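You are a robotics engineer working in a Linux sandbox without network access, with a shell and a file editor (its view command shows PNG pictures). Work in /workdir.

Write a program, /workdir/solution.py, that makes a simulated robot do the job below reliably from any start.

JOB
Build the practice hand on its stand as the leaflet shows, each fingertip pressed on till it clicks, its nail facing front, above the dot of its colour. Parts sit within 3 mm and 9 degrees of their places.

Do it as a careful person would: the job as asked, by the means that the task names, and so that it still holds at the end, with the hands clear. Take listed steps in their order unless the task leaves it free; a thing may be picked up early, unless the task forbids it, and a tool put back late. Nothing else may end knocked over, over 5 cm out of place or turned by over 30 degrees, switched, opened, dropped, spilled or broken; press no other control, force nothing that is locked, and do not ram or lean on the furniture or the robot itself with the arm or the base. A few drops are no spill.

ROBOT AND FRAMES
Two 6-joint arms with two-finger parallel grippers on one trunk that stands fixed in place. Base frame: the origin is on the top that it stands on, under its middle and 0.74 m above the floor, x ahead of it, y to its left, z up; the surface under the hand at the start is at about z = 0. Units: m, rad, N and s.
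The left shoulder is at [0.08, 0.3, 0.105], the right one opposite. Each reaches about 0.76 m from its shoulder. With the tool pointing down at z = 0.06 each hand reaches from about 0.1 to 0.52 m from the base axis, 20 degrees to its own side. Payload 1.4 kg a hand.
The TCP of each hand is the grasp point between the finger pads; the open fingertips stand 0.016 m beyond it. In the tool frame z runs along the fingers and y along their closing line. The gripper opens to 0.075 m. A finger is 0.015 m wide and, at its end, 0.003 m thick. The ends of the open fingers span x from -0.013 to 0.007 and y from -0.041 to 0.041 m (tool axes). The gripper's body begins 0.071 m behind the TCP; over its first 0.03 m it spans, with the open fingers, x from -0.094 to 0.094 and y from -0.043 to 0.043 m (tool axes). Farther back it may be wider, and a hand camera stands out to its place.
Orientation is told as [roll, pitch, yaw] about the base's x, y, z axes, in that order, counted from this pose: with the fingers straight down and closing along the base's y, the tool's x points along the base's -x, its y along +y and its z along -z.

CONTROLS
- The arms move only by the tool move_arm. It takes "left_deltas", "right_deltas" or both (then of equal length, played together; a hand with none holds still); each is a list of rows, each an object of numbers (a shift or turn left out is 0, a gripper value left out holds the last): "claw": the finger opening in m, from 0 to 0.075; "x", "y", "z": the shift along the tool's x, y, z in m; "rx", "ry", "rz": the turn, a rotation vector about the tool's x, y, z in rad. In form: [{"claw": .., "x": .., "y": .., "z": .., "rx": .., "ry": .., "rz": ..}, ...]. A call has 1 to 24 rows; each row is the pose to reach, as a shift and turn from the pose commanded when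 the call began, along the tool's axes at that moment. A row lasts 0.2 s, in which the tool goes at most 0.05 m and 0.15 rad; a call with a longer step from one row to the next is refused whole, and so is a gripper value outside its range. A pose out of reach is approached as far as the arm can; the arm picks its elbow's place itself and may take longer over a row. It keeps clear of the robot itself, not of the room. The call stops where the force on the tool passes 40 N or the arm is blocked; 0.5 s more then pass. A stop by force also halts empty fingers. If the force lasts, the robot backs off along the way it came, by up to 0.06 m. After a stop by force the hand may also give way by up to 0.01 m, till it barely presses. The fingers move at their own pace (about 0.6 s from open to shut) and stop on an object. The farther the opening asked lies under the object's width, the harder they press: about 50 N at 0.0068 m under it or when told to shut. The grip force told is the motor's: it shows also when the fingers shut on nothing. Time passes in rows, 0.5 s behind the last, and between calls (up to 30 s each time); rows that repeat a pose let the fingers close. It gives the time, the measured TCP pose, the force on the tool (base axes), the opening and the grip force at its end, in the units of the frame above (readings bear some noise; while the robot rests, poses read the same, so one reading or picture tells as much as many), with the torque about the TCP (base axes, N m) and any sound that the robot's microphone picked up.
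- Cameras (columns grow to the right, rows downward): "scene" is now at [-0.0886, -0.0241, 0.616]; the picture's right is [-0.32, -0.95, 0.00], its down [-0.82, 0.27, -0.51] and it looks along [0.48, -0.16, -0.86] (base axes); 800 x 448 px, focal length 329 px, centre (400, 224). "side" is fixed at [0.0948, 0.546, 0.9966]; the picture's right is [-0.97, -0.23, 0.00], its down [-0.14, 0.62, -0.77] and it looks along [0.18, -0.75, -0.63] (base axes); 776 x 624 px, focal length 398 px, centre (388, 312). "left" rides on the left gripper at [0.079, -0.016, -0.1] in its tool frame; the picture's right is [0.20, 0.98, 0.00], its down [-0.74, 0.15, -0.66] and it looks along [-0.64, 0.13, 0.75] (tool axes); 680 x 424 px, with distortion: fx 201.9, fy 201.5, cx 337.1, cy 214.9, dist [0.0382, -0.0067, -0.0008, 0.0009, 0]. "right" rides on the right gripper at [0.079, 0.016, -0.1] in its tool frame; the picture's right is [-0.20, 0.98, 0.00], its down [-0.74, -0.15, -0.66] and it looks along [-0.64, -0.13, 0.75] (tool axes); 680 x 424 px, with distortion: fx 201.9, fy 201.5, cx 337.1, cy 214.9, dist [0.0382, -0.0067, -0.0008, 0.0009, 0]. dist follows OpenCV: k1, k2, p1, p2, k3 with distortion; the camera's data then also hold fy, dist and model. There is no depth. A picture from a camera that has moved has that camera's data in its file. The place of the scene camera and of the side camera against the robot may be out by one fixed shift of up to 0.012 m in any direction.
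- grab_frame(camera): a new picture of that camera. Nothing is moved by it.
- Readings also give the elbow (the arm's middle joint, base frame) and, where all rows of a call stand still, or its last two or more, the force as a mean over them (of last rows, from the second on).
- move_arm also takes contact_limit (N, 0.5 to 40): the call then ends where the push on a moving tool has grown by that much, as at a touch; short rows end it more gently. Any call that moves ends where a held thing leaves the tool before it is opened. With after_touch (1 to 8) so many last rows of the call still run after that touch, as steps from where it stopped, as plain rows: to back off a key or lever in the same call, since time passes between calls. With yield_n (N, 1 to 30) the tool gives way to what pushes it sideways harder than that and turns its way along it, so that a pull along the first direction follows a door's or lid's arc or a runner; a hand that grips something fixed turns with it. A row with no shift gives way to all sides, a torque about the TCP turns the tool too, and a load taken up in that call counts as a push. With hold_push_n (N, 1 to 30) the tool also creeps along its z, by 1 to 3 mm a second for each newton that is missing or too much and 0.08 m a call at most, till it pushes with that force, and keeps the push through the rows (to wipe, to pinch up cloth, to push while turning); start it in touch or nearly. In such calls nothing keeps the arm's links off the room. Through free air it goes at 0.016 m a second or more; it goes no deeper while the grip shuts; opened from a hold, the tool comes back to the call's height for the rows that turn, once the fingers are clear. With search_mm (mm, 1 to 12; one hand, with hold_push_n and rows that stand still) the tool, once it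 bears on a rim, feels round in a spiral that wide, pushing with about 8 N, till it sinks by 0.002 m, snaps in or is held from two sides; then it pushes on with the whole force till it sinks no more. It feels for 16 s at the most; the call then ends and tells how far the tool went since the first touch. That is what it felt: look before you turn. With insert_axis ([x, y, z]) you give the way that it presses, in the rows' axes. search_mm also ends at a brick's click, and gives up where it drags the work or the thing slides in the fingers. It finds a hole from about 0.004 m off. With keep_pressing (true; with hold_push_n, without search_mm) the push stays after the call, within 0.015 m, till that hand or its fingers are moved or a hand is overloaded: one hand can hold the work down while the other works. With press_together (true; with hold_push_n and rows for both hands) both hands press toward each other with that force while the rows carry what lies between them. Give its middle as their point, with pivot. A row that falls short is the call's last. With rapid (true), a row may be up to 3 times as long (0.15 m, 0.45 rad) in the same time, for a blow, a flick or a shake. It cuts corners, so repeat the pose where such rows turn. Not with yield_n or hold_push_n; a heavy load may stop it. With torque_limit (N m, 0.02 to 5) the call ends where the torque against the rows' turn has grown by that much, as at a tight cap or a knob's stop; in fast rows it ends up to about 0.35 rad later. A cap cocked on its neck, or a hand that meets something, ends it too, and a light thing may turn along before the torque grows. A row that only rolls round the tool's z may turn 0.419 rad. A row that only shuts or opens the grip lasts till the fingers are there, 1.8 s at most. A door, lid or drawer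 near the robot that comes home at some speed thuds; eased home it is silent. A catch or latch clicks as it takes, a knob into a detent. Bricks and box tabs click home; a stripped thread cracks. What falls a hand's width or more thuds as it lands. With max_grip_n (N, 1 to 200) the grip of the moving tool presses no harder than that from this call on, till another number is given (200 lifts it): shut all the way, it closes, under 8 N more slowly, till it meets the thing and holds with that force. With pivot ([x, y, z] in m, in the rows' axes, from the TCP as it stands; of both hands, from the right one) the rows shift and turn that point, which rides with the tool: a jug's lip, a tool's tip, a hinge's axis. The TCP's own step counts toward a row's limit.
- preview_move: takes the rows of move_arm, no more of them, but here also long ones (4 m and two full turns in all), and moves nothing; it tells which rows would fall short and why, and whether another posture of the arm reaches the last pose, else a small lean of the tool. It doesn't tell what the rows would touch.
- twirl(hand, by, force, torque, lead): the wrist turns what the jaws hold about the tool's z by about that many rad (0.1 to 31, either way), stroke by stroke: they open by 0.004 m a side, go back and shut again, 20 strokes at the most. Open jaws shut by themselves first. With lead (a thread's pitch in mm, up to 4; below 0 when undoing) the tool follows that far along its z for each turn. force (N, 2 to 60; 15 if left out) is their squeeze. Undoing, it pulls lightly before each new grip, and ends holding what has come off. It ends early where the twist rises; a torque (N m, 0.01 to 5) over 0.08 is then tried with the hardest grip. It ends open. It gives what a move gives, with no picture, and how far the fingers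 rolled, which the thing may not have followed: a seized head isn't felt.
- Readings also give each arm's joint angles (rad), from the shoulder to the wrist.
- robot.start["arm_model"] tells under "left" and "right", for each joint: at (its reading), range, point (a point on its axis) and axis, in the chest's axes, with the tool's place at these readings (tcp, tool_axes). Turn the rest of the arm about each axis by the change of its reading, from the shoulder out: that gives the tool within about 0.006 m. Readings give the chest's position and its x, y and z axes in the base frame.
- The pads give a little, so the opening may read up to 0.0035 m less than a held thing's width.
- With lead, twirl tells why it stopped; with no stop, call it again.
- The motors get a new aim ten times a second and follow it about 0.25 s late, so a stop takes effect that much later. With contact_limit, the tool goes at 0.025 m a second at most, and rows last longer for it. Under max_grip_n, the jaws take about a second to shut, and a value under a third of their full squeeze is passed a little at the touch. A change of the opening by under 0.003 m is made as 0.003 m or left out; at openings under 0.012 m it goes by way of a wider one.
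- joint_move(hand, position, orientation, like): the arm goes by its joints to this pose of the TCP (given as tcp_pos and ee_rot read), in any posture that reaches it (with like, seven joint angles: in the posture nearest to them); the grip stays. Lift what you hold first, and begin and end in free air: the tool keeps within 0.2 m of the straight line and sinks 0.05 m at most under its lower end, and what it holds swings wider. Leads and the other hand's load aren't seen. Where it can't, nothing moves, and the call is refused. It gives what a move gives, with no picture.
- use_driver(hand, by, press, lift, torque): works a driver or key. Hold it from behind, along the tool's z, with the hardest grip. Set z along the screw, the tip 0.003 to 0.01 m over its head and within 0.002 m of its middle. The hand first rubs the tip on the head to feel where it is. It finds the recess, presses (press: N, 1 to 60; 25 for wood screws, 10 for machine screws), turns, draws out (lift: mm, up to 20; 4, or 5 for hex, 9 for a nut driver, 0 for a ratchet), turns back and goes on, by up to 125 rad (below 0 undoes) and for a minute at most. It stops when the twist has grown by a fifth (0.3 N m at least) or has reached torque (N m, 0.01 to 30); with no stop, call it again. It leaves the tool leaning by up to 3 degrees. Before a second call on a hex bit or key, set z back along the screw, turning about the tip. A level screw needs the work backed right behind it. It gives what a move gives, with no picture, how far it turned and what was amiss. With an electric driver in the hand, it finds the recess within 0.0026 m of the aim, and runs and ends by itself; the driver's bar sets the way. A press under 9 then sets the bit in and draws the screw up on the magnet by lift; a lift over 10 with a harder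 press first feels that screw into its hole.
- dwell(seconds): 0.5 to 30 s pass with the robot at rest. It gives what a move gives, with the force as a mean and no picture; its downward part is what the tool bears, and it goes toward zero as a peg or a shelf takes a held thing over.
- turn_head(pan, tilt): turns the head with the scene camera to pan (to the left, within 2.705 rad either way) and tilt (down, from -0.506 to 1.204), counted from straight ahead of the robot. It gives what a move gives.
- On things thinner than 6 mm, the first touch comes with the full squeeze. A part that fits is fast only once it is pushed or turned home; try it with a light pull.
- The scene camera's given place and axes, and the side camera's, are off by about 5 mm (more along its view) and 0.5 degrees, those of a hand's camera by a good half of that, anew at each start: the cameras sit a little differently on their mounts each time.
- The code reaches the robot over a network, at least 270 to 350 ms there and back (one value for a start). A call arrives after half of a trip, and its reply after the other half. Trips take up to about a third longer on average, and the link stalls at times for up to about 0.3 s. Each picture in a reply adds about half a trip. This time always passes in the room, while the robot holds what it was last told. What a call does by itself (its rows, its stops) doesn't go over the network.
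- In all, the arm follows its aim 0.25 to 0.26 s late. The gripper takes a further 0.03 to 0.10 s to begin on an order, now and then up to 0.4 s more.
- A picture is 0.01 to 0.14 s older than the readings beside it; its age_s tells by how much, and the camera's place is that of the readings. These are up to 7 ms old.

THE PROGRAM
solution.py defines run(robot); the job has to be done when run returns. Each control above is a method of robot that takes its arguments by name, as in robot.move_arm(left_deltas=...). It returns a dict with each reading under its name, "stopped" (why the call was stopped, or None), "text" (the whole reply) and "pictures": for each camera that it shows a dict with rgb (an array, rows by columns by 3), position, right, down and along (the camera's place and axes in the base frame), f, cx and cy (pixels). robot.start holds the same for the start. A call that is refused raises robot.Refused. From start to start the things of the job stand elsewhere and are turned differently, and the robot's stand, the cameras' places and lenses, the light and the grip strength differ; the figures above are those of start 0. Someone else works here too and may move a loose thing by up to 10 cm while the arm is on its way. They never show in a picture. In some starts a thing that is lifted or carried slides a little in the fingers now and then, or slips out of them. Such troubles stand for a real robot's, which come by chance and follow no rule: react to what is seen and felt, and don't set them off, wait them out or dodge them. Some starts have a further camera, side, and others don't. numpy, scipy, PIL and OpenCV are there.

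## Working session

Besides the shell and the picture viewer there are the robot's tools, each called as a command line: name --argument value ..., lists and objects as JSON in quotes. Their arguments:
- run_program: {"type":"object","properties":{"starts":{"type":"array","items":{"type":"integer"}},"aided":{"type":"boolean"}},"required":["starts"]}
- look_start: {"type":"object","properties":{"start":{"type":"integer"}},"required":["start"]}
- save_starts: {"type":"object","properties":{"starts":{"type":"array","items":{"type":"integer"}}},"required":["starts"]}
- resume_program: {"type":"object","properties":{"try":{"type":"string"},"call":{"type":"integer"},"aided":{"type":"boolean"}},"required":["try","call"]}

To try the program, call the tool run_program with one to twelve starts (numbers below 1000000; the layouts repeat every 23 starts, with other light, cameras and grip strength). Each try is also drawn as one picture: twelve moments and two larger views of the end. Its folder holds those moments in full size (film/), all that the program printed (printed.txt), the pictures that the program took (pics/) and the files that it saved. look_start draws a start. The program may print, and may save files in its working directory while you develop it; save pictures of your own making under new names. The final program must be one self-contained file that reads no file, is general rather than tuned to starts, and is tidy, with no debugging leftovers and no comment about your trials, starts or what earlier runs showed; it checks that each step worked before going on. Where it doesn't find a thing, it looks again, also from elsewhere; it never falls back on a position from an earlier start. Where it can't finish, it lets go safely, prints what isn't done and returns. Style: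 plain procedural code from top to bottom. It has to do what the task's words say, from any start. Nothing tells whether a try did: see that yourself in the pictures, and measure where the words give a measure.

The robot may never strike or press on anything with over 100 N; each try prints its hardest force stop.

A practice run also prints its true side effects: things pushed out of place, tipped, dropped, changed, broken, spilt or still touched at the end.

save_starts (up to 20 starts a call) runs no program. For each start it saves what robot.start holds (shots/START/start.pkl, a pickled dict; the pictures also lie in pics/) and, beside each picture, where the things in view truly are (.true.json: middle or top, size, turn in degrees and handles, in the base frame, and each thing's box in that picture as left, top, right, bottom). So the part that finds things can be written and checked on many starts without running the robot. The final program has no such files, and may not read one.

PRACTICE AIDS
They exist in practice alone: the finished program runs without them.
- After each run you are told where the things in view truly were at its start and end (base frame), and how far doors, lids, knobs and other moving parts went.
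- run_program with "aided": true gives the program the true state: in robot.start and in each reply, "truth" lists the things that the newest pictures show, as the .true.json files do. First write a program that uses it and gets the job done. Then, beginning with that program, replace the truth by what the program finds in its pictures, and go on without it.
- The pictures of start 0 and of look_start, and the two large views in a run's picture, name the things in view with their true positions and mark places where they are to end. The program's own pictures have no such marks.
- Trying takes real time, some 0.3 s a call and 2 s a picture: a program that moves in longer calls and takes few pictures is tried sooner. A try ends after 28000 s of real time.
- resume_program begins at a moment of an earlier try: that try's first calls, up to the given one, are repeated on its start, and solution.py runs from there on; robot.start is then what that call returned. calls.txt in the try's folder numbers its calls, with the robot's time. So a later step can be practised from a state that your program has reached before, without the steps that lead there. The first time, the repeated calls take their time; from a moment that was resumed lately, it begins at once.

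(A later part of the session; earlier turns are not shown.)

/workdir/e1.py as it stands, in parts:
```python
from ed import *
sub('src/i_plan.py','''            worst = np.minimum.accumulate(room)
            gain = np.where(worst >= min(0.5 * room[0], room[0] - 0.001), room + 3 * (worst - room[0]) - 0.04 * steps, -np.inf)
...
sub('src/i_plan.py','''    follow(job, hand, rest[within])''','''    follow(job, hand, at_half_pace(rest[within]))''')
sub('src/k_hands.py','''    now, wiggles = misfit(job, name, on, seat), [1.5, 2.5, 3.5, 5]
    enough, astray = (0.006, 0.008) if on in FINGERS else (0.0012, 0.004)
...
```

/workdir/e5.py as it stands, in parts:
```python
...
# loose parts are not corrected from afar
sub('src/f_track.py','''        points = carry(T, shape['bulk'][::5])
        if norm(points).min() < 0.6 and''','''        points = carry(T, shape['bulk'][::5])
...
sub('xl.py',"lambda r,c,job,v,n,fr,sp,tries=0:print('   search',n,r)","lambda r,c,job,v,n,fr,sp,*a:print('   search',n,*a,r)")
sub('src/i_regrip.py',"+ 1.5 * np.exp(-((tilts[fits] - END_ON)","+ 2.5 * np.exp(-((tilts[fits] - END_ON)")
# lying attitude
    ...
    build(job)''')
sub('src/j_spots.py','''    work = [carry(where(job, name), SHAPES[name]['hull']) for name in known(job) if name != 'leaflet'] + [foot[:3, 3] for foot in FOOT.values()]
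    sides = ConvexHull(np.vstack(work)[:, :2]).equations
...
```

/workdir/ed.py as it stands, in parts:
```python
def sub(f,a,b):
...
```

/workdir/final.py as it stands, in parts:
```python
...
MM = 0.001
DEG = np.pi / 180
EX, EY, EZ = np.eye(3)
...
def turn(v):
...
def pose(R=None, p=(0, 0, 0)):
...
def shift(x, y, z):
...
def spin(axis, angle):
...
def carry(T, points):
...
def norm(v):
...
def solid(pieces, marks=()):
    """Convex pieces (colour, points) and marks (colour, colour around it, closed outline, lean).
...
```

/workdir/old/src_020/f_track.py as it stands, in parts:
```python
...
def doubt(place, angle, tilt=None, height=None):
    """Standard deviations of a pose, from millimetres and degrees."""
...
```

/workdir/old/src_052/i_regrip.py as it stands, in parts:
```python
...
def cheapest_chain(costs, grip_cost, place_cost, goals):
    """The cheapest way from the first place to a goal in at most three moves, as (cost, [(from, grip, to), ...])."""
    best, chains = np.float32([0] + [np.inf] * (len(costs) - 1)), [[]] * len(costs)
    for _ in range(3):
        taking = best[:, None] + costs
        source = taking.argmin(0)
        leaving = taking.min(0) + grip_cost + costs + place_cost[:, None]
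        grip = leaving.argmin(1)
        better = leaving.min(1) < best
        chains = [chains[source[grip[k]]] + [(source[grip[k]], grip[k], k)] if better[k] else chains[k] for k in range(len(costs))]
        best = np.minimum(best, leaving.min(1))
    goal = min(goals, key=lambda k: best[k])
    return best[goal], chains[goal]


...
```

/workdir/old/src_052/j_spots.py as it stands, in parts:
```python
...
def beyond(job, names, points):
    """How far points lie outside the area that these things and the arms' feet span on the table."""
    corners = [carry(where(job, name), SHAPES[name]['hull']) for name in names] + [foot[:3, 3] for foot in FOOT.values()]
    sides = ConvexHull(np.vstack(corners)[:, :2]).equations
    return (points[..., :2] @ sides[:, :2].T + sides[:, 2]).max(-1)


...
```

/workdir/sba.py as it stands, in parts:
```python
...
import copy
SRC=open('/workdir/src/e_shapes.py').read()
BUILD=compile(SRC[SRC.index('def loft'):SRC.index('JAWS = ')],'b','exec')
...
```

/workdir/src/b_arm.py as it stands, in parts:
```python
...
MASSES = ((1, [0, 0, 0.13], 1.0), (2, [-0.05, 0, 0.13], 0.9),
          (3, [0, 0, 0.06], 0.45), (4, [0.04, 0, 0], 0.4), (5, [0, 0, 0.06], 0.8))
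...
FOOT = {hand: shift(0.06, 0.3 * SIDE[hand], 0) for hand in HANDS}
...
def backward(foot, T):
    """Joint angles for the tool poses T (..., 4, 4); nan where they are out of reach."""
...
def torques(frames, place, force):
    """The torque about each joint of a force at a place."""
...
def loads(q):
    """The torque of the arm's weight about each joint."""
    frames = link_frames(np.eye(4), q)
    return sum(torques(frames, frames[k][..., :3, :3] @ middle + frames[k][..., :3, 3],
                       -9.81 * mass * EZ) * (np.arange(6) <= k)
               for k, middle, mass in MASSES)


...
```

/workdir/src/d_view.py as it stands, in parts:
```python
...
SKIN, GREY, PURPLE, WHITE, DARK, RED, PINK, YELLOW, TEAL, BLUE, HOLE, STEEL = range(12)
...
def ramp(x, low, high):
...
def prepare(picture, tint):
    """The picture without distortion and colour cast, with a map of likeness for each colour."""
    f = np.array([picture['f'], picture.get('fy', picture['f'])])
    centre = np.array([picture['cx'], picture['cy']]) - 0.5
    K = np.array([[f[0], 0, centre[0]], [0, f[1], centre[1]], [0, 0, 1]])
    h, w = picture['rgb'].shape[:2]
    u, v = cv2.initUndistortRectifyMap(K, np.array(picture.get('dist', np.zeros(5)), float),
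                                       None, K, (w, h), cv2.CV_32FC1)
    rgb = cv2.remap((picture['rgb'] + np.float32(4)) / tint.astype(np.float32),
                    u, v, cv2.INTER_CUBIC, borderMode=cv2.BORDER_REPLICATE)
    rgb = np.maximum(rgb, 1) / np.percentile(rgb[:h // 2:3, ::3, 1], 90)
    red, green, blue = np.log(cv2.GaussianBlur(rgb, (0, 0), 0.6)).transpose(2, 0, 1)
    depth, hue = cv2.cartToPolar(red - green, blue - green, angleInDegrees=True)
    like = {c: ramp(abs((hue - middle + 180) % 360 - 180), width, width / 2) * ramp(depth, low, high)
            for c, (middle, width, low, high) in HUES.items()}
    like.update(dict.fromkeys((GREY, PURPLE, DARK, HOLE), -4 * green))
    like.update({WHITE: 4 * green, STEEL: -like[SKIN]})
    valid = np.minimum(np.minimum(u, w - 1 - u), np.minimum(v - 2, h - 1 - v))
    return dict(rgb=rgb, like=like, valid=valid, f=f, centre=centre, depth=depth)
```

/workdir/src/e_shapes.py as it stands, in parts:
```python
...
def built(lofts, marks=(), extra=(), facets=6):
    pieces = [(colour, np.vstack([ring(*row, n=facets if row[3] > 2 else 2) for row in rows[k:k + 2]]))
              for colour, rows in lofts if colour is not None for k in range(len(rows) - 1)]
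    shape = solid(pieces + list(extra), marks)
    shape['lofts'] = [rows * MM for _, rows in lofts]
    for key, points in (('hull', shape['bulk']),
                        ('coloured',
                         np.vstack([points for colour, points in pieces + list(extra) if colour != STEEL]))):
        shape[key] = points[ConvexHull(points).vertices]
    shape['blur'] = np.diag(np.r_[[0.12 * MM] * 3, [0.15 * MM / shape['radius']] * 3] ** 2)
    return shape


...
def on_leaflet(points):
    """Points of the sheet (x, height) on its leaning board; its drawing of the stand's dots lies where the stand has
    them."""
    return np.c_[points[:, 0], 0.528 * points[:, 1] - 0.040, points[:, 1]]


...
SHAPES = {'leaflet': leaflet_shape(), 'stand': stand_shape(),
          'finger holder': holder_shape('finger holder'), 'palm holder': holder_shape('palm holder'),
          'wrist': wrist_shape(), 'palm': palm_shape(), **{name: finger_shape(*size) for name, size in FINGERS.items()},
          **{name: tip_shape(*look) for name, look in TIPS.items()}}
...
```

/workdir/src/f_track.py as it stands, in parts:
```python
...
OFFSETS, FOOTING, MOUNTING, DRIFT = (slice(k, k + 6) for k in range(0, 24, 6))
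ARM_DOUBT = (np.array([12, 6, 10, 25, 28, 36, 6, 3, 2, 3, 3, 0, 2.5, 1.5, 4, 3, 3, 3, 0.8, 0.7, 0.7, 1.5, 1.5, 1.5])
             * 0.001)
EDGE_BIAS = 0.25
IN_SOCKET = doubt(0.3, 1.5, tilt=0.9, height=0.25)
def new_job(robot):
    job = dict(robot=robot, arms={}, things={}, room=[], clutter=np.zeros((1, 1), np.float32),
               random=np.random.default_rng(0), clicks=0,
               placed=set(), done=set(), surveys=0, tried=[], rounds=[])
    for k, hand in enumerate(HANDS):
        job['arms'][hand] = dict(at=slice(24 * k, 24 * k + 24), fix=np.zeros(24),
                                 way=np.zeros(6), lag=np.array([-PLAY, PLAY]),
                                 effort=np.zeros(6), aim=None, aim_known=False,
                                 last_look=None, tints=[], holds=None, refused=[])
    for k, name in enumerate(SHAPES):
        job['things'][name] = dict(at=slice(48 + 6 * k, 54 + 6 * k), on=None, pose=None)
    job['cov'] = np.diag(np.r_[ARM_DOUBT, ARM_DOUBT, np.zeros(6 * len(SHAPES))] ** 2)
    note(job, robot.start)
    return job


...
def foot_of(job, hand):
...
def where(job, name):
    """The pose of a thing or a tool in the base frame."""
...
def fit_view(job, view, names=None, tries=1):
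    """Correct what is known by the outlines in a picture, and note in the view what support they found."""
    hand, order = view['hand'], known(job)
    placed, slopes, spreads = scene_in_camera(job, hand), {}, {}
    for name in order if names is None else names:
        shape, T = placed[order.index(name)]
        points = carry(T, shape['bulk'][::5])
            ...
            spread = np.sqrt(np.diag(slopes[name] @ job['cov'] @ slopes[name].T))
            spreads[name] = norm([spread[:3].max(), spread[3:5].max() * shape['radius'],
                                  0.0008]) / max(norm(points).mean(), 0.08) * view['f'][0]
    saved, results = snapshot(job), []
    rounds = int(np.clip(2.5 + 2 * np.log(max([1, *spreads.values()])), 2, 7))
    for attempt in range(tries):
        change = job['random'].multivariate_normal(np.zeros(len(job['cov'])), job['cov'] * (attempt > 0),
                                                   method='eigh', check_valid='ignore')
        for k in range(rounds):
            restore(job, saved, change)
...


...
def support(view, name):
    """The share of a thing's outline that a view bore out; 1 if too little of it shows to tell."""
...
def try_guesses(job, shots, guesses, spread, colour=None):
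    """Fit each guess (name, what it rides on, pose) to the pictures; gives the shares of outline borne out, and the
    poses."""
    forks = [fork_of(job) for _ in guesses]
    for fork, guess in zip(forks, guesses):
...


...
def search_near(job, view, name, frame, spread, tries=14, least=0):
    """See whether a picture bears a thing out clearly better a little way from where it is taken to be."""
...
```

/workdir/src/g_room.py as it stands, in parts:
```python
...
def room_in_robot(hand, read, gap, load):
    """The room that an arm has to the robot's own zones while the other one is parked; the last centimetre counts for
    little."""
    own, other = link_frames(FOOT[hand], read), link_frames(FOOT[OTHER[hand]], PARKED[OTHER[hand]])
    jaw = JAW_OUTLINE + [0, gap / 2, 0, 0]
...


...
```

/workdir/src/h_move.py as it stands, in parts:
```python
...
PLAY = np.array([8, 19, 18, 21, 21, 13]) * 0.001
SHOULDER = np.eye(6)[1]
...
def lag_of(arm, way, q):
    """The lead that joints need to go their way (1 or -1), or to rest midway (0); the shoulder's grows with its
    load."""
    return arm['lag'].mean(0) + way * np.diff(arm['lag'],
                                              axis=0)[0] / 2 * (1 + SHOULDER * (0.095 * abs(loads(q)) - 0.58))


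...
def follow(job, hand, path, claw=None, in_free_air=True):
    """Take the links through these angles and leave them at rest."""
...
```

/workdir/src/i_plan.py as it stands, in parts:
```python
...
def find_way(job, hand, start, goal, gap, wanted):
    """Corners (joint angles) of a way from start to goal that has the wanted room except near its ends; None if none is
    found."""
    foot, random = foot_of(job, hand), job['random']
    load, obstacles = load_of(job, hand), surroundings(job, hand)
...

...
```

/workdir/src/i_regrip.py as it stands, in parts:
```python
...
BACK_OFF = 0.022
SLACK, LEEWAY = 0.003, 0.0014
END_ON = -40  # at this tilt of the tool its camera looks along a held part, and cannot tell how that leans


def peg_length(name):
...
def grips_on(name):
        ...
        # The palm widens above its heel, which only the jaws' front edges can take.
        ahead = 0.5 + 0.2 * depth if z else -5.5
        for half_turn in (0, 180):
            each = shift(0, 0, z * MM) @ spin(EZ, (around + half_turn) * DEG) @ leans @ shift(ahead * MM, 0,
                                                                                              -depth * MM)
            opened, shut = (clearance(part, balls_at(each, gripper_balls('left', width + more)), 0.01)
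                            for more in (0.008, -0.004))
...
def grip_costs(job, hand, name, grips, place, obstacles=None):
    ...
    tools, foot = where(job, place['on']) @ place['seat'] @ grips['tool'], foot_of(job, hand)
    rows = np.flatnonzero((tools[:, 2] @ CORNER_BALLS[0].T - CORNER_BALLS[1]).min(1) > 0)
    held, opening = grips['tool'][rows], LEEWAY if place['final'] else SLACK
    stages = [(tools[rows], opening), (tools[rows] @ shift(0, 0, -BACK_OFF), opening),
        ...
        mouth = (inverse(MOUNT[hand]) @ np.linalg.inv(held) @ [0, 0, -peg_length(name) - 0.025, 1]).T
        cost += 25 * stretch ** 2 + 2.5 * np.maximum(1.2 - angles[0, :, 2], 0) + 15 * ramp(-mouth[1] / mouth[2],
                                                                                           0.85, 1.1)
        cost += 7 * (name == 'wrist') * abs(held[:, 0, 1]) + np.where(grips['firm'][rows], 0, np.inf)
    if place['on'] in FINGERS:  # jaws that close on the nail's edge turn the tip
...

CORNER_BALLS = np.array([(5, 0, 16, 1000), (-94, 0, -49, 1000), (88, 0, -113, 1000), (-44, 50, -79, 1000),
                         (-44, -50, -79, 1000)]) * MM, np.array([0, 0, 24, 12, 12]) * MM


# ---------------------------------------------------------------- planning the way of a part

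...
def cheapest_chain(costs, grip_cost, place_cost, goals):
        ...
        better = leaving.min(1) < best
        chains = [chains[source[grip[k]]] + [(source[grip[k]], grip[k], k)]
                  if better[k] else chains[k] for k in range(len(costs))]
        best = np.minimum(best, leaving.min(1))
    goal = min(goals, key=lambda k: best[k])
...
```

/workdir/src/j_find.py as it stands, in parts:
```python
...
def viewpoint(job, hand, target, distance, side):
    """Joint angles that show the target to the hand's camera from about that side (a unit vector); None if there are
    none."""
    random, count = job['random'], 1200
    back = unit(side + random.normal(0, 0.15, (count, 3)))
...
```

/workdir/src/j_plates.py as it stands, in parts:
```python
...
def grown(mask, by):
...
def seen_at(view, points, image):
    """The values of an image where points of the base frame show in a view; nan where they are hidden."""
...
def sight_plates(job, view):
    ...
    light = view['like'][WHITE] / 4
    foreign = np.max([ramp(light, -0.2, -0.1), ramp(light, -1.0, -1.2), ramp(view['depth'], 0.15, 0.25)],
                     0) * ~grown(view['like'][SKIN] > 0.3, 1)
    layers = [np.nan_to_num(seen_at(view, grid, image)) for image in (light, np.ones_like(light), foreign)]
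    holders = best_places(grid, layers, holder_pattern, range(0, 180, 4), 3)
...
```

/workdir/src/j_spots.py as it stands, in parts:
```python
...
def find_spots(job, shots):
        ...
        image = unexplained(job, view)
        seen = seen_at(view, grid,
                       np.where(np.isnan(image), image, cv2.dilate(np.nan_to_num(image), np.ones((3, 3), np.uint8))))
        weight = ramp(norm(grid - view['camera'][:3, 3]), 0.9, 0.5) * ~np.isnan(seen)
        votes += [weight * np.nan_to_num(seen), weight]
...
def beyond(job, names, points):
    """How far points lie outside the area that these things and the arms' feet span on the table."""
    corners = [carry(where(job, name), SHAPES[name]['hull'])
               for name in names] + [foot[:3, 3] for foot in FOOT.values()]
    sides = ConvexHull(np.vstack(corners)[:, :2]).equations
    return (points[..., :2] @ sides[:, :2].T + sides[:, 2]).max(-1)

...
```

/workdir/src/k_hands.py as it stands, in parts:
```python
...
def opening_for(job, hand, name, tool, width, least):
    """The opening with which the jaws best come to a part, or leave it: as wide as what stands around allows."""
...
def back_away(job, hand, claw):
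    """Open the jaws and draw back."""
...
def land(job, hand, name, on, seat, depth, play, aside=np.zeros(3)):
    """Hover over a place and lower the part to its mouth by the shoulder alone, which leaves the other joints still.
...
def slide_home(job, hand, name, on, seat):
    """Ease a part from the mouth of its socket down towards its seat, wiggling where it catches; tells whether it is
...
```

```bash
cd /workdir && sed -n 1990,2470p final.py
```

```text
    stir(job, name, where(job, hand), np.array(spread) * MM)


def make_sure(job, hand, name):
    """Look, and make sure that a thing is where it is taken to be, or at least near by; parts may have come to lean in
    their sockets."""
    view, root, stacked = look(job, hand), name, []
    while job['things'][root]['on'] is not None:
        root, stacked = job['things'][root]['on'], [root] * (job['things'][root]['on'] not in FINGERS) + stacked
    spread = doubt(5, 3, 0.05, 0.1) if root in PLATES else doubt(3, 12, 0.5, 0.2)
    if support(view, root) < 0.45 and search_near(job, view, root, shift(*where(job, root)[:3, 3]), spread):
        view = look(job, hand)
    for part in stacked:
        if support(view, part) < 0.25 and search_near(job, view, part, where(job, part),
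                                                      doubt(1.5, 4, tilt=6), 40, 0.45):
            view = look(job, hand)
    require(min(support(view, root), support(view, name) + 0.1) > 0.25, f'the {name} is not where it was')


def check_hold(job, hand, name):
    """Look, and make sure that a part is still in the jaws; find it anew if it has slid in them."""
    view, arm = look(job, hand), job['arms'][hand]
    require(arm['gap'] > 0.008, f'the {name} has left the jaws')
    near = np.array([4, 0.1, 4, 8, 70, 8]) * MM
    far = np.maximum(near, [0.3 * SHAPES[name]['radius'], 0, 0.3 * SHAPES[name]['radius'], 0, 0.35, 0])
    searches = ((max(0.35, 0.87 * arm['support']), near, 14),
                (0.7 * arm['support'], far, 50, 0.42), (0.55 * arm['support'], far, 100, 0.42))
    for _ in range(5):
        if not any(support(view, name) < poor and search_near(job, view, name, where(job, hand), *search)
                   for poor, *search in searches):
            break
        view = look(job, hand)
    arm['support'] = max(support(view, name), 0.85 * arm['support'])


def opening_for(job, hand, name, tool, width, least):
    """The opening with which the jaws best come to a part, or leave it: as wide as what stands around allows."""
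    q = backward(foot_of(job, hand), np.array([tool @ shift(0, 0, -back) for back in np.linspace(0, BACK_OFF, 4)]))
    slacks, obstacles = np.linspace(least, 0.004 + width / 4, 5), surroundings(job, hand, [name])
    rooms = np.array([room_for(job, hand, q, width + 2 * slack, NO_LOAD, obstacles).min() for slack in slacks])
    return min(width + 2 * slacks[rooms >= np.minimum(slacks, rooms[0] - 0.0003)].max(), 0.075)


def grasp(job, hand, name, grip):
    """Close the jaws on a part."""
    def tool(back):
        return where(job, name) @ grip['tool'] @ shift(0, 0, -back)

    arm, claw = job['arms'][hand], opening_for(job, hand, name, tool(0), grip['width'], SLACK)
    if is_loose(job, name):
        loosen(job, name, doubt(1, 3, 0, 0) if is_upright(name, where(job, name)) else doubt(1, 3))
    come_near(job, hand, lambda: tool(BACK_OFF), claw, lambda: make_sure(job, hand, name), claw)
    make_sure(job, hand, name)
    trim(job, hand, np.eye(4), tool(BACK_OFF), np.array([1.5, 0.7, 3, 25, 25, 25]) * MM, 2)
    follow(job, hand, straight(job, hand, tool(0)))
    look(job, hand)
    trim(job, hand, np.eye(4), tool(0), np.array([0.9, 0.6, 1.2, 15, 20, 20]) * MM, 3)
    send(job, hand, [arm['aim']], claw=0, max_grip_n=7)
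    send(job, hand, [arm['aim']] * 2, claw=0, max_grip_n=200)
    if abs(arm['gap'] - grip['width']) > 0.005:
        back_away(job, hand, claw)
        require(False, f'the jaws did not close on the {name}')
    thing, loose = job['things'][name], is_loose(job, name)
    arm.update(holds=name, clicks=job['clicks'], grip=grip,
               haven=dict(on=thing['on'], seat=thing['pose' if loose else 'seat'],
                          socket=not loose, final=False, cost=3.5 * loose))
    hand_over(job, name, hand)
    in_jaws(job, hand, name, (0.4, 1.0, 0.4, 25, 15, 25))
    loosen(job, name, doubt(0, 8 * skew_of(grip['tool']) * (name in TIPS), 0))
    arm['support'] = support(look(job, hand), name)


def lift(job, hand, name):
    height = peg_length(name) + 0.006 + 2 * slop_at(joints_of(job, hand))
    follow(job, hand, straight(job, hand, moved(where(job, hand), height * EZ), 0.003))
    in_jaws(job, hand, name, (0.3, 0.3, 0.3, 10, 15, 10))
    check_hold(job, hand, name)


def back_away(job, hand, claw):
    """Open the jaws and draw back."""
    arm = job['arms'][hand]
    relax(job, hand)
    send(job, hand, [arm['aim']] * 2, claw=claw)
    follow(job, hand, straight(job, hand, where(job, hand) @ shift(0, 0, -BACK_OFF), 0.005))


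# ---------------------------------------------------------------- putting a part in its place

def carry_over(job, hand, name, on, seat, depth):
    """Bring the held part to a little above the mouth of a place."""
    gap = job['arms'][hand]['gap']

    def tool(above):
        return shift(0, 0, above) @ where(job, on) @ seat @ inverse(job['things'][name]['pose'])

    def check():
        in_jaws(job, hand, name, (0.2, 0.1, 0.2, 4, 6, 4))
        if on is not None:
            make_sure(job, hand, on)
        check_hold(job, hand, name)
        room = room_for(job, hand, backward(foot_of(job, hand), tool(0)[None]), gap, NO_LOAD, surroundings(job, hand))
        require(room > -0.0015, f'there is no room for the gripper as it now holds the {name}')

    height = depth + 0.004 + 2.5 * slop_at(backward(foot_of(job, hand), tool(0)))
    require(np.isfinite(height), f'the place is out of reach as the gripper now holds the {name}')
    come_near(job, hand, lambda: tool(height), gap, check)


def lead_of(name, seat):
    """The point with which a part comes down on a seat, with level axes, in the part's axes."""
    up = seat[2, :3]
    return pose(seat[:3, :3].T, (SHAPES[name]['hull'] @ up).min() * up)


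def misfit(job, name, on, seat):
    """How far a part's leading end is from where it ends up, in the axes of what it goes on."""
    return offset(where(job, on) @ seat @ lead_of(name, seat), where(job, name) @ lead_of(name, seat))


def land(job, hand, name, on, seat, depth, play, aside=np.zeros(3)):
    """Hover over a place and lower the part to its mouth by the shoulder alone, which leaves the other joints still.
    Gives the height at which it stops; if that is above the mouth, it has slid down in the jaws."""
    lead, slop = lead_of(name, seat), slop_at(joints_of(job, hand))
    for height in 0.0015 + slop * np.array([2.5, 1.8]):
        look(job, hand)
        goal = shift(*aside) @ where(job, on) @ seat @ lead @ shift(0, 0, depth + height)
        sinking = joint_slopes(foot_of(job, hand), joints_of(job, hand), goal) @ SHOULDER
        lever, allowed = -sinking[2], np.array([play, play, 0.0005 + slop, 0.012, 0.012, 0.02])
        drift = sinking / lever * [1, 1, 0, 1, 1, 1]
        trim(job, hand, job['things'][name]['pose'] @ lead,
             nudged(goal, -(height + 0.001) * drift), allowed, drift=drift)
    now = misfit(job, name, on, seat)
    require(norm(now[3:5]) < 4 * DEG and job['arms'][hand]['gap'] > 0.008,
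            f'the {name} is not held level over its place')
    for _ in range(2):
        q, turn_by = joints_of(job, hand), (now[2] - depth) / lever + max(0.004 / lever, 3 * lever / STIFFNESS[1])
        follow(job, hand, np.linspace(q, q + SHOULDER * turn_by, int(abs(turn_by) * lever / 0.003) + 2)[1:],
               in_free_air=False)
        now = misfit(job, name, on, seat)
        if now[2] < depth + 0.001:
            return now[2]
    slid = max(now[2] - depth - 0.001, 0)
    job['things'][name]['pose'] = inverse(where(job, hand)) @ moved(where(job, name), -slid * EZ)
    stir(job, name, where(job, hand), np.r_[slid, 0, slid, 0, 0, 0] / 3)
    return now[2]


def set_down(job, hand, name, on, seat):
    """Stand or lay the held part on the table or a holder's top."""
    seat = moved(seat, -height_of(job, name, where(job, on) @ seat) * EZ)
    carry_over(job, hand, name, on, seat, 0)
    require(land(job, hand, name, on, seat, 0, 0.002) < 0.006, f'the {name} does not come down')


def slant_for(name):
    """A plumb push on a tip beside the wrist would tip the hand over: the share of it to add towards the wrist."""
    return -0.26 * (name == 'red tip')


def push(job, hand, name, on, seat, steps):
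    """Push a held part down as it is now turned: each step is a height, a downward force, two sideways forces and a
    twist."""
    lead, slant = lead_of(name, seat), slant_for(name) * (on in FINGERS)
    end = where(job, on) @ seat @ lead @ spin(EZ, misfit(job, name, on, seat)[5])
    bear(job, hand, job['things'][name]['pose'] @ lead,
         [(end @ shift(0, 0, height), np.array([x + slant * down, y, -down, 0, 0, twist]))
          for height, down, x, y, twist in steps])
    return misfit(job, name, on, seat)


def slide_home(job, hand, name, on, seat):
    """Ease a part from the mouth of its socket down towards its seat, wiggling where it catches; tells whether it is
    in. A tip goes only part of the way, and must then bear a light push."""
    now = misfit(job, name, on, seat)
    enough, astray, wiggles = (0.0063, 0.008, [1.5, 2.5]) if on in FINGERS else (0.0012, 0.004, [1.5, 2.5, 3.5, 5])
    while now[2] > enough and norm(now[:2]) < 0.004:
        before, low = now[2], max(now[2] - 0.005, -0.002)
        now = push(job, hand, name, on, seat, [((before + low) / 2, 1, 0, 0, 0)] + [(low, 2, 0, 0, 0)] * 2)
        if now[2] > max(enough, before - 0.0012):
            if not wiggles:
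                break
            force, low = wiggles.pop(0), now[2] - 0.003
            rounds = np.repeat([0, 180, 90, 270, 45, 225, 135, 315], 2) * DEG
            wiggle = [(low, 3, force * np.cos(t), force * np.sin(t), 0.1 * force * np.sin(2 * t + 1)) for t in rounds]
            now = push(job, hand, name, on, seat, wiggle + [(low, 3, 0, 0, 0)] * 2)
    is_in = now[2] < max(enough + 0.001, peg_length(name) / 2) and norm(now[:2]) < astray
    if is_in and on in FINGERS:
        return push(job, hand, name, on, seat, [(now[2] - 0.002, 5, 0, 0, 0)] * 3)[2] > -0.003
    return is_in


def insert(job, hand, name, on, seat):
    """Put the held part into its socket, or a tip over its stud; where it misses, try beside that and turned."""
    depth, tries = peg_length(name), np.mgrid[-3:4, -1:2, -3:4].reshape(3, -1).T
    tries = tries[norm(tries * [1, 2.1, 1.05 if name in FINGERS else 2.3]).argsort()]
    notch, entered = min(6.5 * DEG, 0.8 / peg_of(name)[0]), depth - (0.0008 if on in FINGERS else 0.0015)
    for k, (ahead, across, twist) in enumerate([tries[0], *tries[:15]]):
        if k % 4 == 0:
            carry_over(job, hand, name, on, seat, depth)
        turned, closing = seat @ spin(EZ, twist * notch), where(job, hand)[:3, 1] * [1, 1, 0]
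        aside = 0.0014 * ahead * np.cross(EZ, closing) + 0.0011 * across * closing
        if land(job, hand, name, on, turned, depth, 0.00035, aside) < entered and slide_home(job, hand, name,
                                                                                             on, turned):
            return
        relax(job, hand)
        shake(job, on)
        in_jaws(job, hand, name, (0.3, 0.1, 0.3, 5, 15, 5))
        above = shift(0, 0, depth + 0.003 + 2.5 * slop_at(joints_of(job, hand)))
        follow(job, hand, straight(job, hand, above @ where(job, on) @ turned @ inverse(job['things'][name]['pose'])))
    require(False, f'the {name} does not go in')


def bring(job, hand, name, place):
    (insert if place['socket'] else set_down)(job, hand, name, place['on'], place['seat'])


def press(job, hand, name):
    """Press a tip on till it clicks, and push back sideways as the hand begins to lean."""
    (on, seat), clicks = SEATS[name], job['arms'][hand]['clicks']
    now, side = misfit(job, name, on, seat), np.zeros(2)
    for force in np.arange(6.5, 33, 1.5):
        if job['clicks'] == clicks and now[2] > -0.008:
            astray = now[:2] + 0.0005 * slant_for(name) * force * EX[:2]
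            side = np.clip(side - 250 * astray, -0.25 * force, 0.25 * force)
            now = push(job, hand, name, on, seat, [(now[2] - 0.002, force, *side, 0)] * 3)
    require(job['clicks'] > clicks, f'the {name} does not click')


def let_go(job, hand, name, place):
    """Leave the held part at its place."""
    arm = job['arms'][hand]
    if place['socket']:
        put(job, name, *(expected_place(job, name) if place['final'] else (place['on'], place['seat'], IN_SOCKET)))
        shake(job, place['on'])
    else:
        hand_over(job, name, None)
        loosen(job, name, doubt(1.5, 4))
        settle(job, name)
    arm['holds'] = None
    back_away(job, hand,
              opening_for(job, hand, name, where(job, hand), arm['gap'] + 0.0008, LEEWAY if place['final'] else SLACK))
    make_sure(job, hand, name)


def put_aside(job, hand, name):
    """Bring the held part back to where it came from, or else to a free place; gives the place."""
    arm = job['arms'][hand]
    came_from, obstacles = where(job, arm['haven']['on']) @ arm['haven']['seat'], surroundings(job, hand)
    grip = dict(tool=inverse(job['things'][name]['pose'])[None],
                width=np.array([arm['gap']]), firm=np.array([arm['grip']['firm']]))
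    places = [arm['haven']] + resting_places(job, name, came_from)
    costs = np.array([place['cost'] + grip_costs(job, hand, name, grip, place, obstacles)[0] for place in places])
    for k in costs.argsort()[:3]:
        if arm['gap'] > 0.008 and np.isfinite(costs[k]) and attempt(bring, job, hand, name, places[k]):
            return places[k]
    if arm['gap'] > 0.008:
        job['things'][name]['pose'] = inverse(arm['grip']['tool'])
        T = shift(0, 0, 0.004 + peg_length(name) * arm['haven']['socket']) @ came_from @ arm['grip']['tool']
        come_near(job, hand, lambda: T, arm['gap'])
    return dict(arm['haven'], socket=False)


def put_back(job, hand):
    """Get rid of a part that has not got home; a tip that has not clicked stays on its stud."""
    arm = job['arms'][hand]
    name, place = arm['holds'], arm['haven']
    if arm['gap'] > 0.008 and not place['final']:
        attempt(lift, job, hand, name)
        place = put_aside(job, hand, name)
    if arm['gap'] > 0.008:
        attempt(let_go, job, hand, name, place)
    else:
        forget(job, name)
        arm['holds'] = None


# ---------------------------------------------------------------- freeing a part that no grip can take

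def shoving_ways(job, name):
    """Level shifts of a loose part that run it into nothing and keep it on the table, those that free it best first."""
    T, random = where(job, name), job['random']
    middle, others = carry(T, SHAPES[name]['centre']), surroundings(job, 'left', [name]) + ROBOT_POSTS
    points = carry(T, SHAPES[name]['hull'][::3])
    ways = np.array([length * turn(EZ * angle)[0] for angle in np.arange(0, 360, 12) * DEG for length in (0.035, 0.07)])
    rooms = np.array([clearance(others, np.insert(points + share * ways[:, None] + 0.003 * EZ, 3, 0, 2))
                      for share in (0, 0.3, 0.6, 1)])
    outside = beyond(job, ('stand', *HOLDERS), np.vstack([middle + ways, middle]))
    fine = (rooms.min(0) > np.minimum(rooms[0], 0) - 0.004) & (outside[:-1] < max(outside[-1], 0))
    reach = np.min([abs(norm(middle + ways - foot[:3, 3]) - 0.33) for foot in FOOT.values()], 0)
    return ways[fine][(0.3 * reach - rooms[-1] + random.normal(0, 0.004, len(ways)))[fine].argsort()]


def shoving_stroke(job, hand, name, way):
    """The first and the last tool pose of a stroke with which the shut jaws shift a part so far; None if there is no
    room for one."""
    T, random, count = where(job, name), job['random'], 1000
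    middle, foot = carry(T, SHAPES[name]['centre']), foot_of(job, hand)
    behind = -((carry(T, SHAPES[name]['hull']) - middle) @ unit(way)).min()
    line = middle + np.linspace(-behind - 0.02, norm(way) - 0.6 * behind, 8)[:, None] * unit(way)
    leans = random.normal(0, 0.5, (count, 3)) * [1, 1, 0]
    tools = np.array([pose(turn(lean) @ turn(EZ * random.uniform(0, 2 * np.pi)) @ POINTING_DOWN) @ shift(0, 0, -0.016)
                      for lean in leans])
    height = max(ground_at(job, place) for place in line) + 0.008
    strokes = np.array([shift(*place[:2], height) @ tools for place in line])
    room = room_for(job, hand, backward(foot, strokes[0]), 0, NO_LOAD, surroundings(job, hand))
    for stage in strokes[1:]:
        some = np.flatnonzero(room > 0.003)
        room[some] = np.minimum(room[some], room_for(job, hand, backward(foot, stage[some]), 0,
                                                     NO_LOAD, surroundings(job, hand, [name])))
    best = np.where(room > 0.003, 0.005 / np.maximum(room, 0.003) + norm(leans)
                    + 3 * np.maximum(1 - backward(foot, strokes[0])[:, 2], 0), np.inf).argmin()
    return strokes[[0, -1], best] if room[best] > 0.003 else None


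def shove(job, name):
    """Push a loose part a little way into the open; it then has to be found anew."""
    strokes = ((hand, way, shoving_stroke(job, hand, name, way)) for way in shoving_ways(job, name) for hand in HANDS)
    hand, way, stroke = next((each for each in strokes if each[2] is not None), [None] * 3)
    require(hand, f'the {name} can neither be taken nor pushed')
    job['tried'].append((name, np.eye(4)))
    come_near(job, hand, lambda: stroke[0], 0, lambda: make_sure(job, hand, name), claw=0)
    trim(job, hand, np.eye(4), stroke[0], np.array([2, 2, 1.5, 40, 40, 40]) * MM, 2)
    follow(job, hand, straight(job, hand, stroke[1], 0.004), in_free_air=False)
    put(job, name, None, moved(where(job, name), way), doubt(5, 10))
    follow(job, hand, straight(job, hand, stroke[0]))


# ---------------------------------------------------------------- the job

STEPS = (['wrist'], ['palm'], ['thumb', 'little finger', 'ring finger', 'index finger', 'long finger'],
         ['red tip', 'blue tip', 'teal tip', 'pink tip', 'yellow tip'])


def hand_shots(job):
    """Pictures of the hand on its stand, from its front and its back."""
    stand = where(job, 'stand')
    return close_shots(job, carry(stand, 0.14 * EZ),
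                       lambda _: [unit(EZ + side * stand[:3, 1]) for side in (-1, 1)], 0.21)


def overview(job):
    """Pictures of the whole table, from a little elsewhere each time."""
    aside, shots = np.eye(6)[0] * 0.15 * np.sin(2.4 * job['surveys']), []
    job['surveys'] += 1
    for hand in HANDS:
        for q in SURVEYS[hand]:
            swing_to(job, hand, q + aside)
            shots.append(take_shot(job, hand))
        swing_to(job, hand, PARKED[hand])
    return shots


def survey(job):
    """Look over the table, keep what is still where it was, and find everything else."""
    shots = overview(job)
    if job['tried'] and job['tried'][-1][0] not in job['placed']:
        forget(job, job['tried'][-1][0])
    for name in known(job):
        loosen(job, name, doubt(2, 1, 0, 0) if name in PLATES else doubt(0.5, 1))
    if known(job):
        check_things(job, shots, known(job))
    lost = [name for name in PLATES if name not in known(job)]
    if lost:
        find_plates(job, shots, lost)
        require(set(PLATES) <= set(known(job)), 'the leaflet, the stand or a holder is not seen')
    if set(lost) & set(HOLDERS):
        square_holders(job, shots)
        tell_holders(job, shots)
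    doubtful, job['room'] = [name for name in SEATS if name in missing(job) or name in job['placed']], []
    for name in missing(job):
        put(job, name, *expected_place(job, name))
    map_clutter(job, shots)
    if doubtful:
        check_things(job, shots + (hand_shots(job) if job['placed'] else []), doubtful)
    strike_off_lost(job)
    find_loose(job, shots)
    find_on_fingers(job)
    job['room'] *= bool(missing(job))
    map_clutter(job, shots)


def find_on_fingers(job):
    """A tip that lies nowhere may have come along on its finger."""
    tips = [name for name in missing(job) if name in TIPS and SEATS[name][0] in job['done']]
    job['placed'].update(tips)
    for name in tips:
        put(job, name, *expected_place(job, name))
    if tips:
        check_things(job, hand_shots(job), tips)
        strike_off_lost(job)


def strike_off_lost(job):
    for record in (job['placed'], job['done']):
        record.intersection_update(known(job))


def move_part(job, hand, name, grip, place):
    """Take a part and put it at a place; a tip that already sits on its stud is only pressed on."""
    job['tried'].append((name, grip['tool']))
    grasp(job, hand, name, grip)
    if name not in job['placed']:
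        lift(job, hand, name)
        bring(job, hand, name, place)
    if place['final']:
        job['arms'][hand]['haven'] = place
        job['placed'].add(name)
        if place['pressed']:
            press(job, hand, name)
        if place['pressed'] or name not in TIPS:
            job['done'].add(name)
    let_go(job, hand, name, place)


def build(job):
    """Do what is left of the leaflet's steps; a part that cannot be taken yet gets a second turn after the others of
    its step."""
    for step in STEPS:
        for name in step + step:
            for _ in range(5):
                moves = plan_moves(job, name) if name in known(job) and name not in job['done'] else []
                if not moves:
                    break
                move_part(job, moves[0][0], name, *moves[0][1:])
        left = [name for name in step if name not in job['done']]
        for name in [name for name in left if is_loose(job, name)][:1]:
            shove(job, name)
        require(not left, 'the ' + ', '.join(left) + ' cannot be found or taken yet')


def clear_hands(job):
    """Empty both hands and park them."""
    for hand in HANDS:
        if job['arms'][hand]['holds']:
            put_back(job, hand)
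        if job['surveys']:
            park(job, hand)
        else:
            take_aim(job, hand)
            rise(job, hand)
            swing_to(job, hand, PARKED[hand])


def start_afresh_if_stuck(job):
    """After several rounds without headway, the holders and the parts not yet placed are looked for anew."""
    job['rounds'].append(len(job['done']))
    if job['rounds'].count(len(job['done'])) % 4 == 0:
        for name in {*HOLDERS, *SEATS} - job['placed']:
            forget(job, name)


def work(job):
    """Take up the job from how things stand, and check the finished hand."""
    clear_hands(job)
    start_afresh_if_stuck(job)
    survey(job)
    if missing(job):
        clear_hands(job)
        survey(job)
    build(job)
    check_things(job, hand_shots(job), list(SEATS))
    strike_off_lost(job)
    require(job['done'].issuperset(SEATS), 'a part is no longer in its place')
    clear_hands(job)


def run(robot):
    job = new_job(robot)
    if any(attempt(work, job) for _ in range(14)):
        print('The practice hand is built.')
    else:
        attempt(clear_hands, job)
        print('Not done: ' + (', '.join(name for name in SEATS if name not in job['done']) or 'parking the arms') + '.')
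```

```bash
cd /workdir && cp -r src old/src_052w && cat > fix1.py <<'EOF'
from ed import sub
sub('src/h_move.py', '''    """The lead that joints need to go their way (1 or -1), or to rest midway (0); the shoulder's grows with its
    load."""
    return arm['lag'].mean(0) + way * np.diff(arm['lag'],
                                              axis=0)[0] / 2 * (1 + SHOULDER * (0.095 * abs(loads(q)) - 0.58))
''', '''    """The lead that joints need to go their way (1 or -1), or to rest midway (0); the shoulder's grows with load."""
    low, high = arm['lag']
    return (high + low) / 2 + way * (high - low) / 2 * (1 + SHOULDER * (0.095 * abs(loads(q)) - 0.58))
''')
sub('src/i_regrip.py', '''        ahead = 0.5 + 0.2 * depth if z else -5.5
        for half_turn in (0, 180):
            each = shift(0, 0, z * MM) @ spin(EZ, (around + half_turn) * DEG) @ leans @ shift(ahead * MM, 0,
                                                                                              -depth * MM)
''', '''        in_tool = shift((0.5 + 0.2 * depth if z else -5.5) * MM, 0, -depth * MM)
        for half_turn in (0, 180):
            each = shift(0, 0, z * MM) @ spin(EZ, (around + half_turn) * DEG) @ leans @ in_tool
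''')
sub('src/i_regrip.py', '''        cost += 25 * stretch ** 2 + 2.5 * np.maximum(1.2 - angles[0, :, 2], 0) + 15 * ramp(-mouth[1] / mouth[2],
                                                                                           0.85, 1.1)
''', '''        cost += 25 * stretch ** 2 + 2.5 * np.maximum(1.2 - angles[0, :, 2], 0)
        cost += 15 * ramp(-mouth[1] / mouth[2], 0.85, 1.1)
''')
sub('src/i_regrip.py', '''

CORNER_BALLS = np.array([(5, 0, 16, 1000), (-94, 0, -49, 1000), (88, 0, -113, 1000), (-44, 50, -79, 1000),
                         (-44, -50, -79, 1000)]) * MM, np.array([0, 0, 24, 12, 12]) * MM
''', '')
sub('src/i_regrip.py', '''SLACK, LEEWAY = 0.003, 0.0014
''', '''SLACK, LEEWAY = 0.003, 0.0014
CORNER_BALLS = np.array([(5, 0, 16, 0), (-94, 0, -49, 0), (88, 0, -113, 24),
                         (-44, 50, -79, 12), (-44, -50, -79, 12)]) * MM
''')
sub('src/i_regrip.py', '''    rows = np.flatnonzero((tools[:, 2] @ CORNER_BALLS[0].T - CORNER_BALLS[1]).min(1) > 0)
''', '''    rows = np.flatnonzero((tools[:, 2, :3] @ CORNER_BALLS[:, :3].T + tools[:, 2, 3:] > CORNER_BALLS[:, 3]).all(1))
''')
sub('src/f_track.py', '''ARM_DOUBT = (np.array([12, 6, 10, 25, 28, 36, 6, 3, 2, 3, 3, 0, 2.5, 1.5, 4, 3, 3, 3, 0.8, 0.7, 0.7, 1.5, 1.5, 1.5])
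             * 0.001)
''', '''ARM_DOUBT = 0.001 * np.array([12, 6, 10, 25, 28, 36,
                              6, 3, 2, 3, 3, 0,
                              2.5, 1.5, 4, 3, 3, 3,
                              0.8, 0.7, 0.7, 1.5, 1.5, 1.5])
''')
sub('src/f_track.py', '''               random=np.random.default_rng(0), clicks=0,
               placed=set(), done=set(), surveys=0, tried=[], rounds=[])
''', '''               random=np.random.default_rng(0), clicks=0, placed=set(), done=set(), surveys=0, tried=[], rounds=[])
''')
sub('src/f_track.py', '''        job['arms'][hand] = dict(at=slice(24 * k, 24 * k + 24), fix=np.zeros(24),
                                 way=np.zeros(6), lag=np.array([-PLAY, PLAY]),
                                 effort=np.zeros(6), aim=None, aim_known=False,
                                 last_look=None, tints=[], holds=None, refused=[])
''', '''        job['arms'][hand] = dict(at=slice(24 * k, 24 * k + 24), fix=np.zeros(24), last_look=None, tints=[],
                                 way=np.zeros(6), lag=np.array([-PLAY, PLAY]), effort=np.zeros(6),
                                 aim=None, aim_known=False, holds=None, refused=[])
''')
sub('src/f_track.py', '''            spreads[name] = norm([spread[:3].max(), spread[3:5].max() * shape['radius'],
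                                  0.0008]) / max(norm(points).mean(), 0.08) * view['f'][0]
''', '''            spread = norm([spread[:3].max(), spread[3:5].max() * shape['radius'], 0.0008])
            spreads[name] = spread / max(norm(points).mean(), 0.08) * view['f'][0]
''')
sub('src/f_track.py', '''    """Fit each guess (name, what it rides on, pose) to the pictures; gives the shares of outline borne out, and the
    poses."""
''', '''    """Fit each guess (name, what it rides on, pose) to the pictures; gives its share of outline borne out and pose."""
''')
sub('src/e_shapes.py', '''              for colour, rows in lofts if colour is not None for k in range(len(rows) - 1)]
    shape = solid(pieces + list(extra), marks)
    shape['lofts'] = [rows * MM for _, rows in lofts]
    for key, points in (('hull', shape['bulk']),
                        ('coloured',
                         np.vstack([points for colour, points in pieces + list(extra) if colour != STEEL]))):
''', '''              for colour, rows in lofts if colour is not None for k in range(len(rows) - 1)] + list(extra)
    shape, coloured = solid(pieces, marks), np.vstack([points for colour, points in pieces if colour != STEEL])
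    shape['lofts'] = [rows * MM for _, rows in lofts]
    for key, points in (('hull', shape['bulk']), ('coloured', coloured)):
''')
sub('src/e_shapes.py', '''    """Points of the sheet (x, height) on its leaning board; its drawing of the stand's dots lies where the stand has
    them."""
''', '''    """Points of the sheet (x, height) on its leaning board; its drawn dots lie where the stand has its own."""
''')
sub('src/j_find.py', '''    follow(job, hand,
           backward(foot_of(job, hand),
                    np.array([pose(turn(-across * 3.6 * h) @ now[:3, :3], now[:3, 3] + h * EZ) for h in height])))
''', '''    tools = np.array([pose(turn(-across * 3.6 * h) @ now[:3, :3], now[:3, 3] + h * EZ) for h in height])
    follow(job, hand, backward(foot_of(job, hand), tools))
''')
sub('src/j_find.py', '''    """Joint angles that show the target to the hand's camera from about that side (a unit vector); None if there are
    none."""
''', '''    """Joint angles that show the target to the hand's camera from about that side (a unit vector), or None."""
''')
sub('src/j_plates.py', '''    foreign = np.max([ramp(light, -0.2, -0.1), ramp(light, -1.0, -1.2), ramp(view['depth'], 0.15, 0.25)],
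                     0) * ~grown(view['like'][SKIN] > 0.3, 1)
''', '''    not_grey = np.max([ramp(light, -0.2, -0.1), ramp(light, -1.0, -1.2), ramp(view['depth'], 0.15, 0.25)], 0)
    foreign = not_grey * ~grown(view['like'][SKIN] > 0.3, 1)
''')
sub('src/k_hands.py', '''    for part in stacked:
        if support(view, part) < 0.25 and search_near(job, view, part, where(job, part),
                                                      doubt(1.5, 4, tilt=6), 40, 0.45):
''', '''    spread = doubt(1.5, 4, tilt=6)
    for part in stacked:
        if support(view, part) < 0.25 and search_near(job, view, part, where(job, part), spread, 40, 0.45):
''')
sub('src/k_hands.py', '''        if land(job, hand, name, on, turned, depth, 0.00035, aside) < entered and slide_home(job, hand, name,
                                                                                             on, turned):
''', '''        height = land(job, hand, name, on, turned, depth, 0.00035, aside)
        if height < entered and slide_home(job, hand, name, on, turned):
''')
sub('src/k_hands.py', '''    back_away(job, hand,
              opening_for(job, hand, name, where(job, hand), arm['gap'] + 0.0008, LEEWAY if place['final'] else SLACK))
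''', '''    least = LEEWAY if place['final'] else SLACK
    back_away(job, hand, opening_for(job, hand, name, where(job, hand), arm['gap'] + 0.0008, least))
''')
sub('src/j_spots.py', '''    corners = [carry(where(job, name), SHAPES[name]['hull'])
               for name in names] + [foot[:3, 3] for foot in FOOT.values()]
    sides = ConvexHull(np.vstack(corners)[:, :2]).equations
''', '''    corners = [carry(where(job, name), SHAPES[name]['hull']) for name in names]
    sides = ConvexHull(np.vstack(corners + [foot[:3, 3] for foot in FOOT.values()])[:, :2]).equations
''')
sub('src/j_spots.py', '''        seen = seen_at(view, grid,
                       np.where(np.isnan(image), image, cv2.dilate(np.nan_to_num(image), np.ones((3, 3), np.uint8))))
''', '''        image = np.where(np.isnan(image), image, cv2.dilate(np.nan_to_num(image), np.ones((3, 3), np.uint8)))
        seen = seen_at(view, grid, image)
''')
sub('src/g_room.py', '''    """The room that an arm has to the robot's own zones while the other one is parked; the last centimetre counts for
    little."""
''', '''    """An arm's room to the robot's own zones while the other one is parked; the last centimetre counts for little."""
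''')
sub('src/i_plan.py', '''    """Corners (joint angles) of a way from start to goal that has the wanted room except near its ends; None if none is
    found."""
''', '''    """Corners (joint angles) of a way from start to goal that has the wanted room except near its ends, or None."""
''')
sub('src/i_regrip.py', '''        chains = [chains[source[grip[k]]] + [(source[grip[k]], grip[k], k)]
                  if better[k] else chains[k] for k in range(len(costs))]
''', '''        chains = [chains[source[grip[k]]] + [(source[grip[k]], grip[k], k)] if better[k] else chains[k]
                  for k in range(len(costs))]
''')
sub('src/b_arm.py', '''    return sum(torques(frames, frames[k][..., :3, :3] @ middle + frames[k][..., :3, 3],
                       -9.81 * mass * EZ) * (np.arange(6) <= k)
               for k, middle, mass in MASSES)
''', '''    return sum(torques(frames, frames[k][..., :3, :] @ [*middle, 1], -9.81 * mass * EZ) * (np.arange(6) <= k)
               for k, middle, mass in MASSES)
''')
sub('src/d_view.py', '''    u, v = cv2.initUndistortRectifyMap(K, np.array(picture.get('dist', np.zeros(5)), float),
                                       None, K, (w, h), cv2.CV_32FC1)
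    rgb = cv2.remap((picture['rgb'] + np.float32(4)) / tint.astype(np.float32),
                    u, v, cv2.INTER_CUBIC, borderMode=cv2.BORDER_REPLICATE)
''', '''    distortion = np.array(picture.get('dist', np.zeros(5)), float)
    u, v = cv2.initUndistortRectifyMap(K, distortion, None, K, (w, h), cv2.CV_32FC1)
    rgb = (picture['rgb'] + np.float32(4)) / tint.astype(np.float32)
    rgb = cv2.remap(rgb, u, v, cv2.INTER_CUBIC, borderMode=cv2.BORDER_REPLICATE)
''')
sub('src/f_track.py', '''    for attempt in range(tries):
        change = job['random'].multivariate_normal(np.zeros(len(job['cov'])), job['cov'] * (attempt > 0),
''', '''    for trial in range(tries):
        change = job['random'].multivariate_normal(np.zeros(len(job['cov'])), job['cov'] * (trial > 0),
''')
EOF
python3 fix1.py && python3 mk.py && python3 lint.py && cat mk.py && cat old/stub_full.py && cat dev.py | head -150
```

```text
2450 lines
unused ['run']
twice []
try_guesses unused locals {'count'}
keys never read ['claw']
longest [120, 120, 120, 120, 120, 120, 120, 120]
["        print(f'Trouble in {step.__name__}: {trouble}.')", "        print('The practice hand is built.')", "        print('Not done: ' + (', '.join(name for name in SEATS if name not in job['done']) or 'parking the arms') + '.')"]
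import glob
s=''.join(open(f).read() for f in sorted(glob.glob('/workdir/src/*.py')))
open('/workdir/final.py','w').write(s); compile(s,'final','exec'); print(len(s.split('\n')),'lines')
exec(open('/workdir/xl.py').read())
run=logged(run)
import glob,pickle,sys,time,json
for _f in ['old/a_math.py','old/c_sight.py','old/d_view.py','shapes0.py']: exec(compile(open('/workdir/'+_f).read(),_f,'exec'))
np.set_printoptions(precision=3,suppress=True,linewidth=200)
def pic_pose(p): 
    U,_,V=np.linalg.svd(np.c_[p['right'],p['down'],p['along']]); return pose(U@V,p['position'])
def draw(view,lines,z=2,crop=None,txt=None):
    im=np.clip(view['rgb'][:,:,::-1]*215,0,255).astype(np.uint8)
    x0=y0=0
    if crop is not None:
        x0,y0,w,h=[int(c) for c in crop]; x0=int(np.clip(x0,0,im.shape[1]-w)); y0=int(np.clip(y0,0,im.shape[0]-h)); im=im[y0:y0+h,x0:x0+w]
    im=cv2.resize(im,None,fx=z,fy=z,interpolation=cv2.INTER_CUBIC)
    for l in lines:
        for i,uv in enumerate(l['uv']):
            c=(0,255,0) if 'ok' not in l or l['ok'][i] else (0,0,255)
            p=((uv-[x0,y0]+0.5)*z-0.5)
            if z>=2.5: cv2.circle(im,(int(p[0]*16),int(p[1]*16)),14,c,-1,cv2.LINE_AA,4)
            else: cv2.circle(im,(int(round(p[0])),int(round(p[1]))),0,c,-1)
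    if txt is not None: cv2.putText(im,str(txt),(5,20),0,0.6,(0,0,255),2)
    return im
def tile(ims,n,path):
    ims=list(ims)
    while len(ims)%n: ims.append(ims[0]*0)
    cv2.imwrite(path,np.vstack([np.hstack(ims[i:i+n]) for i in range(0,len(ims),n)]))
```

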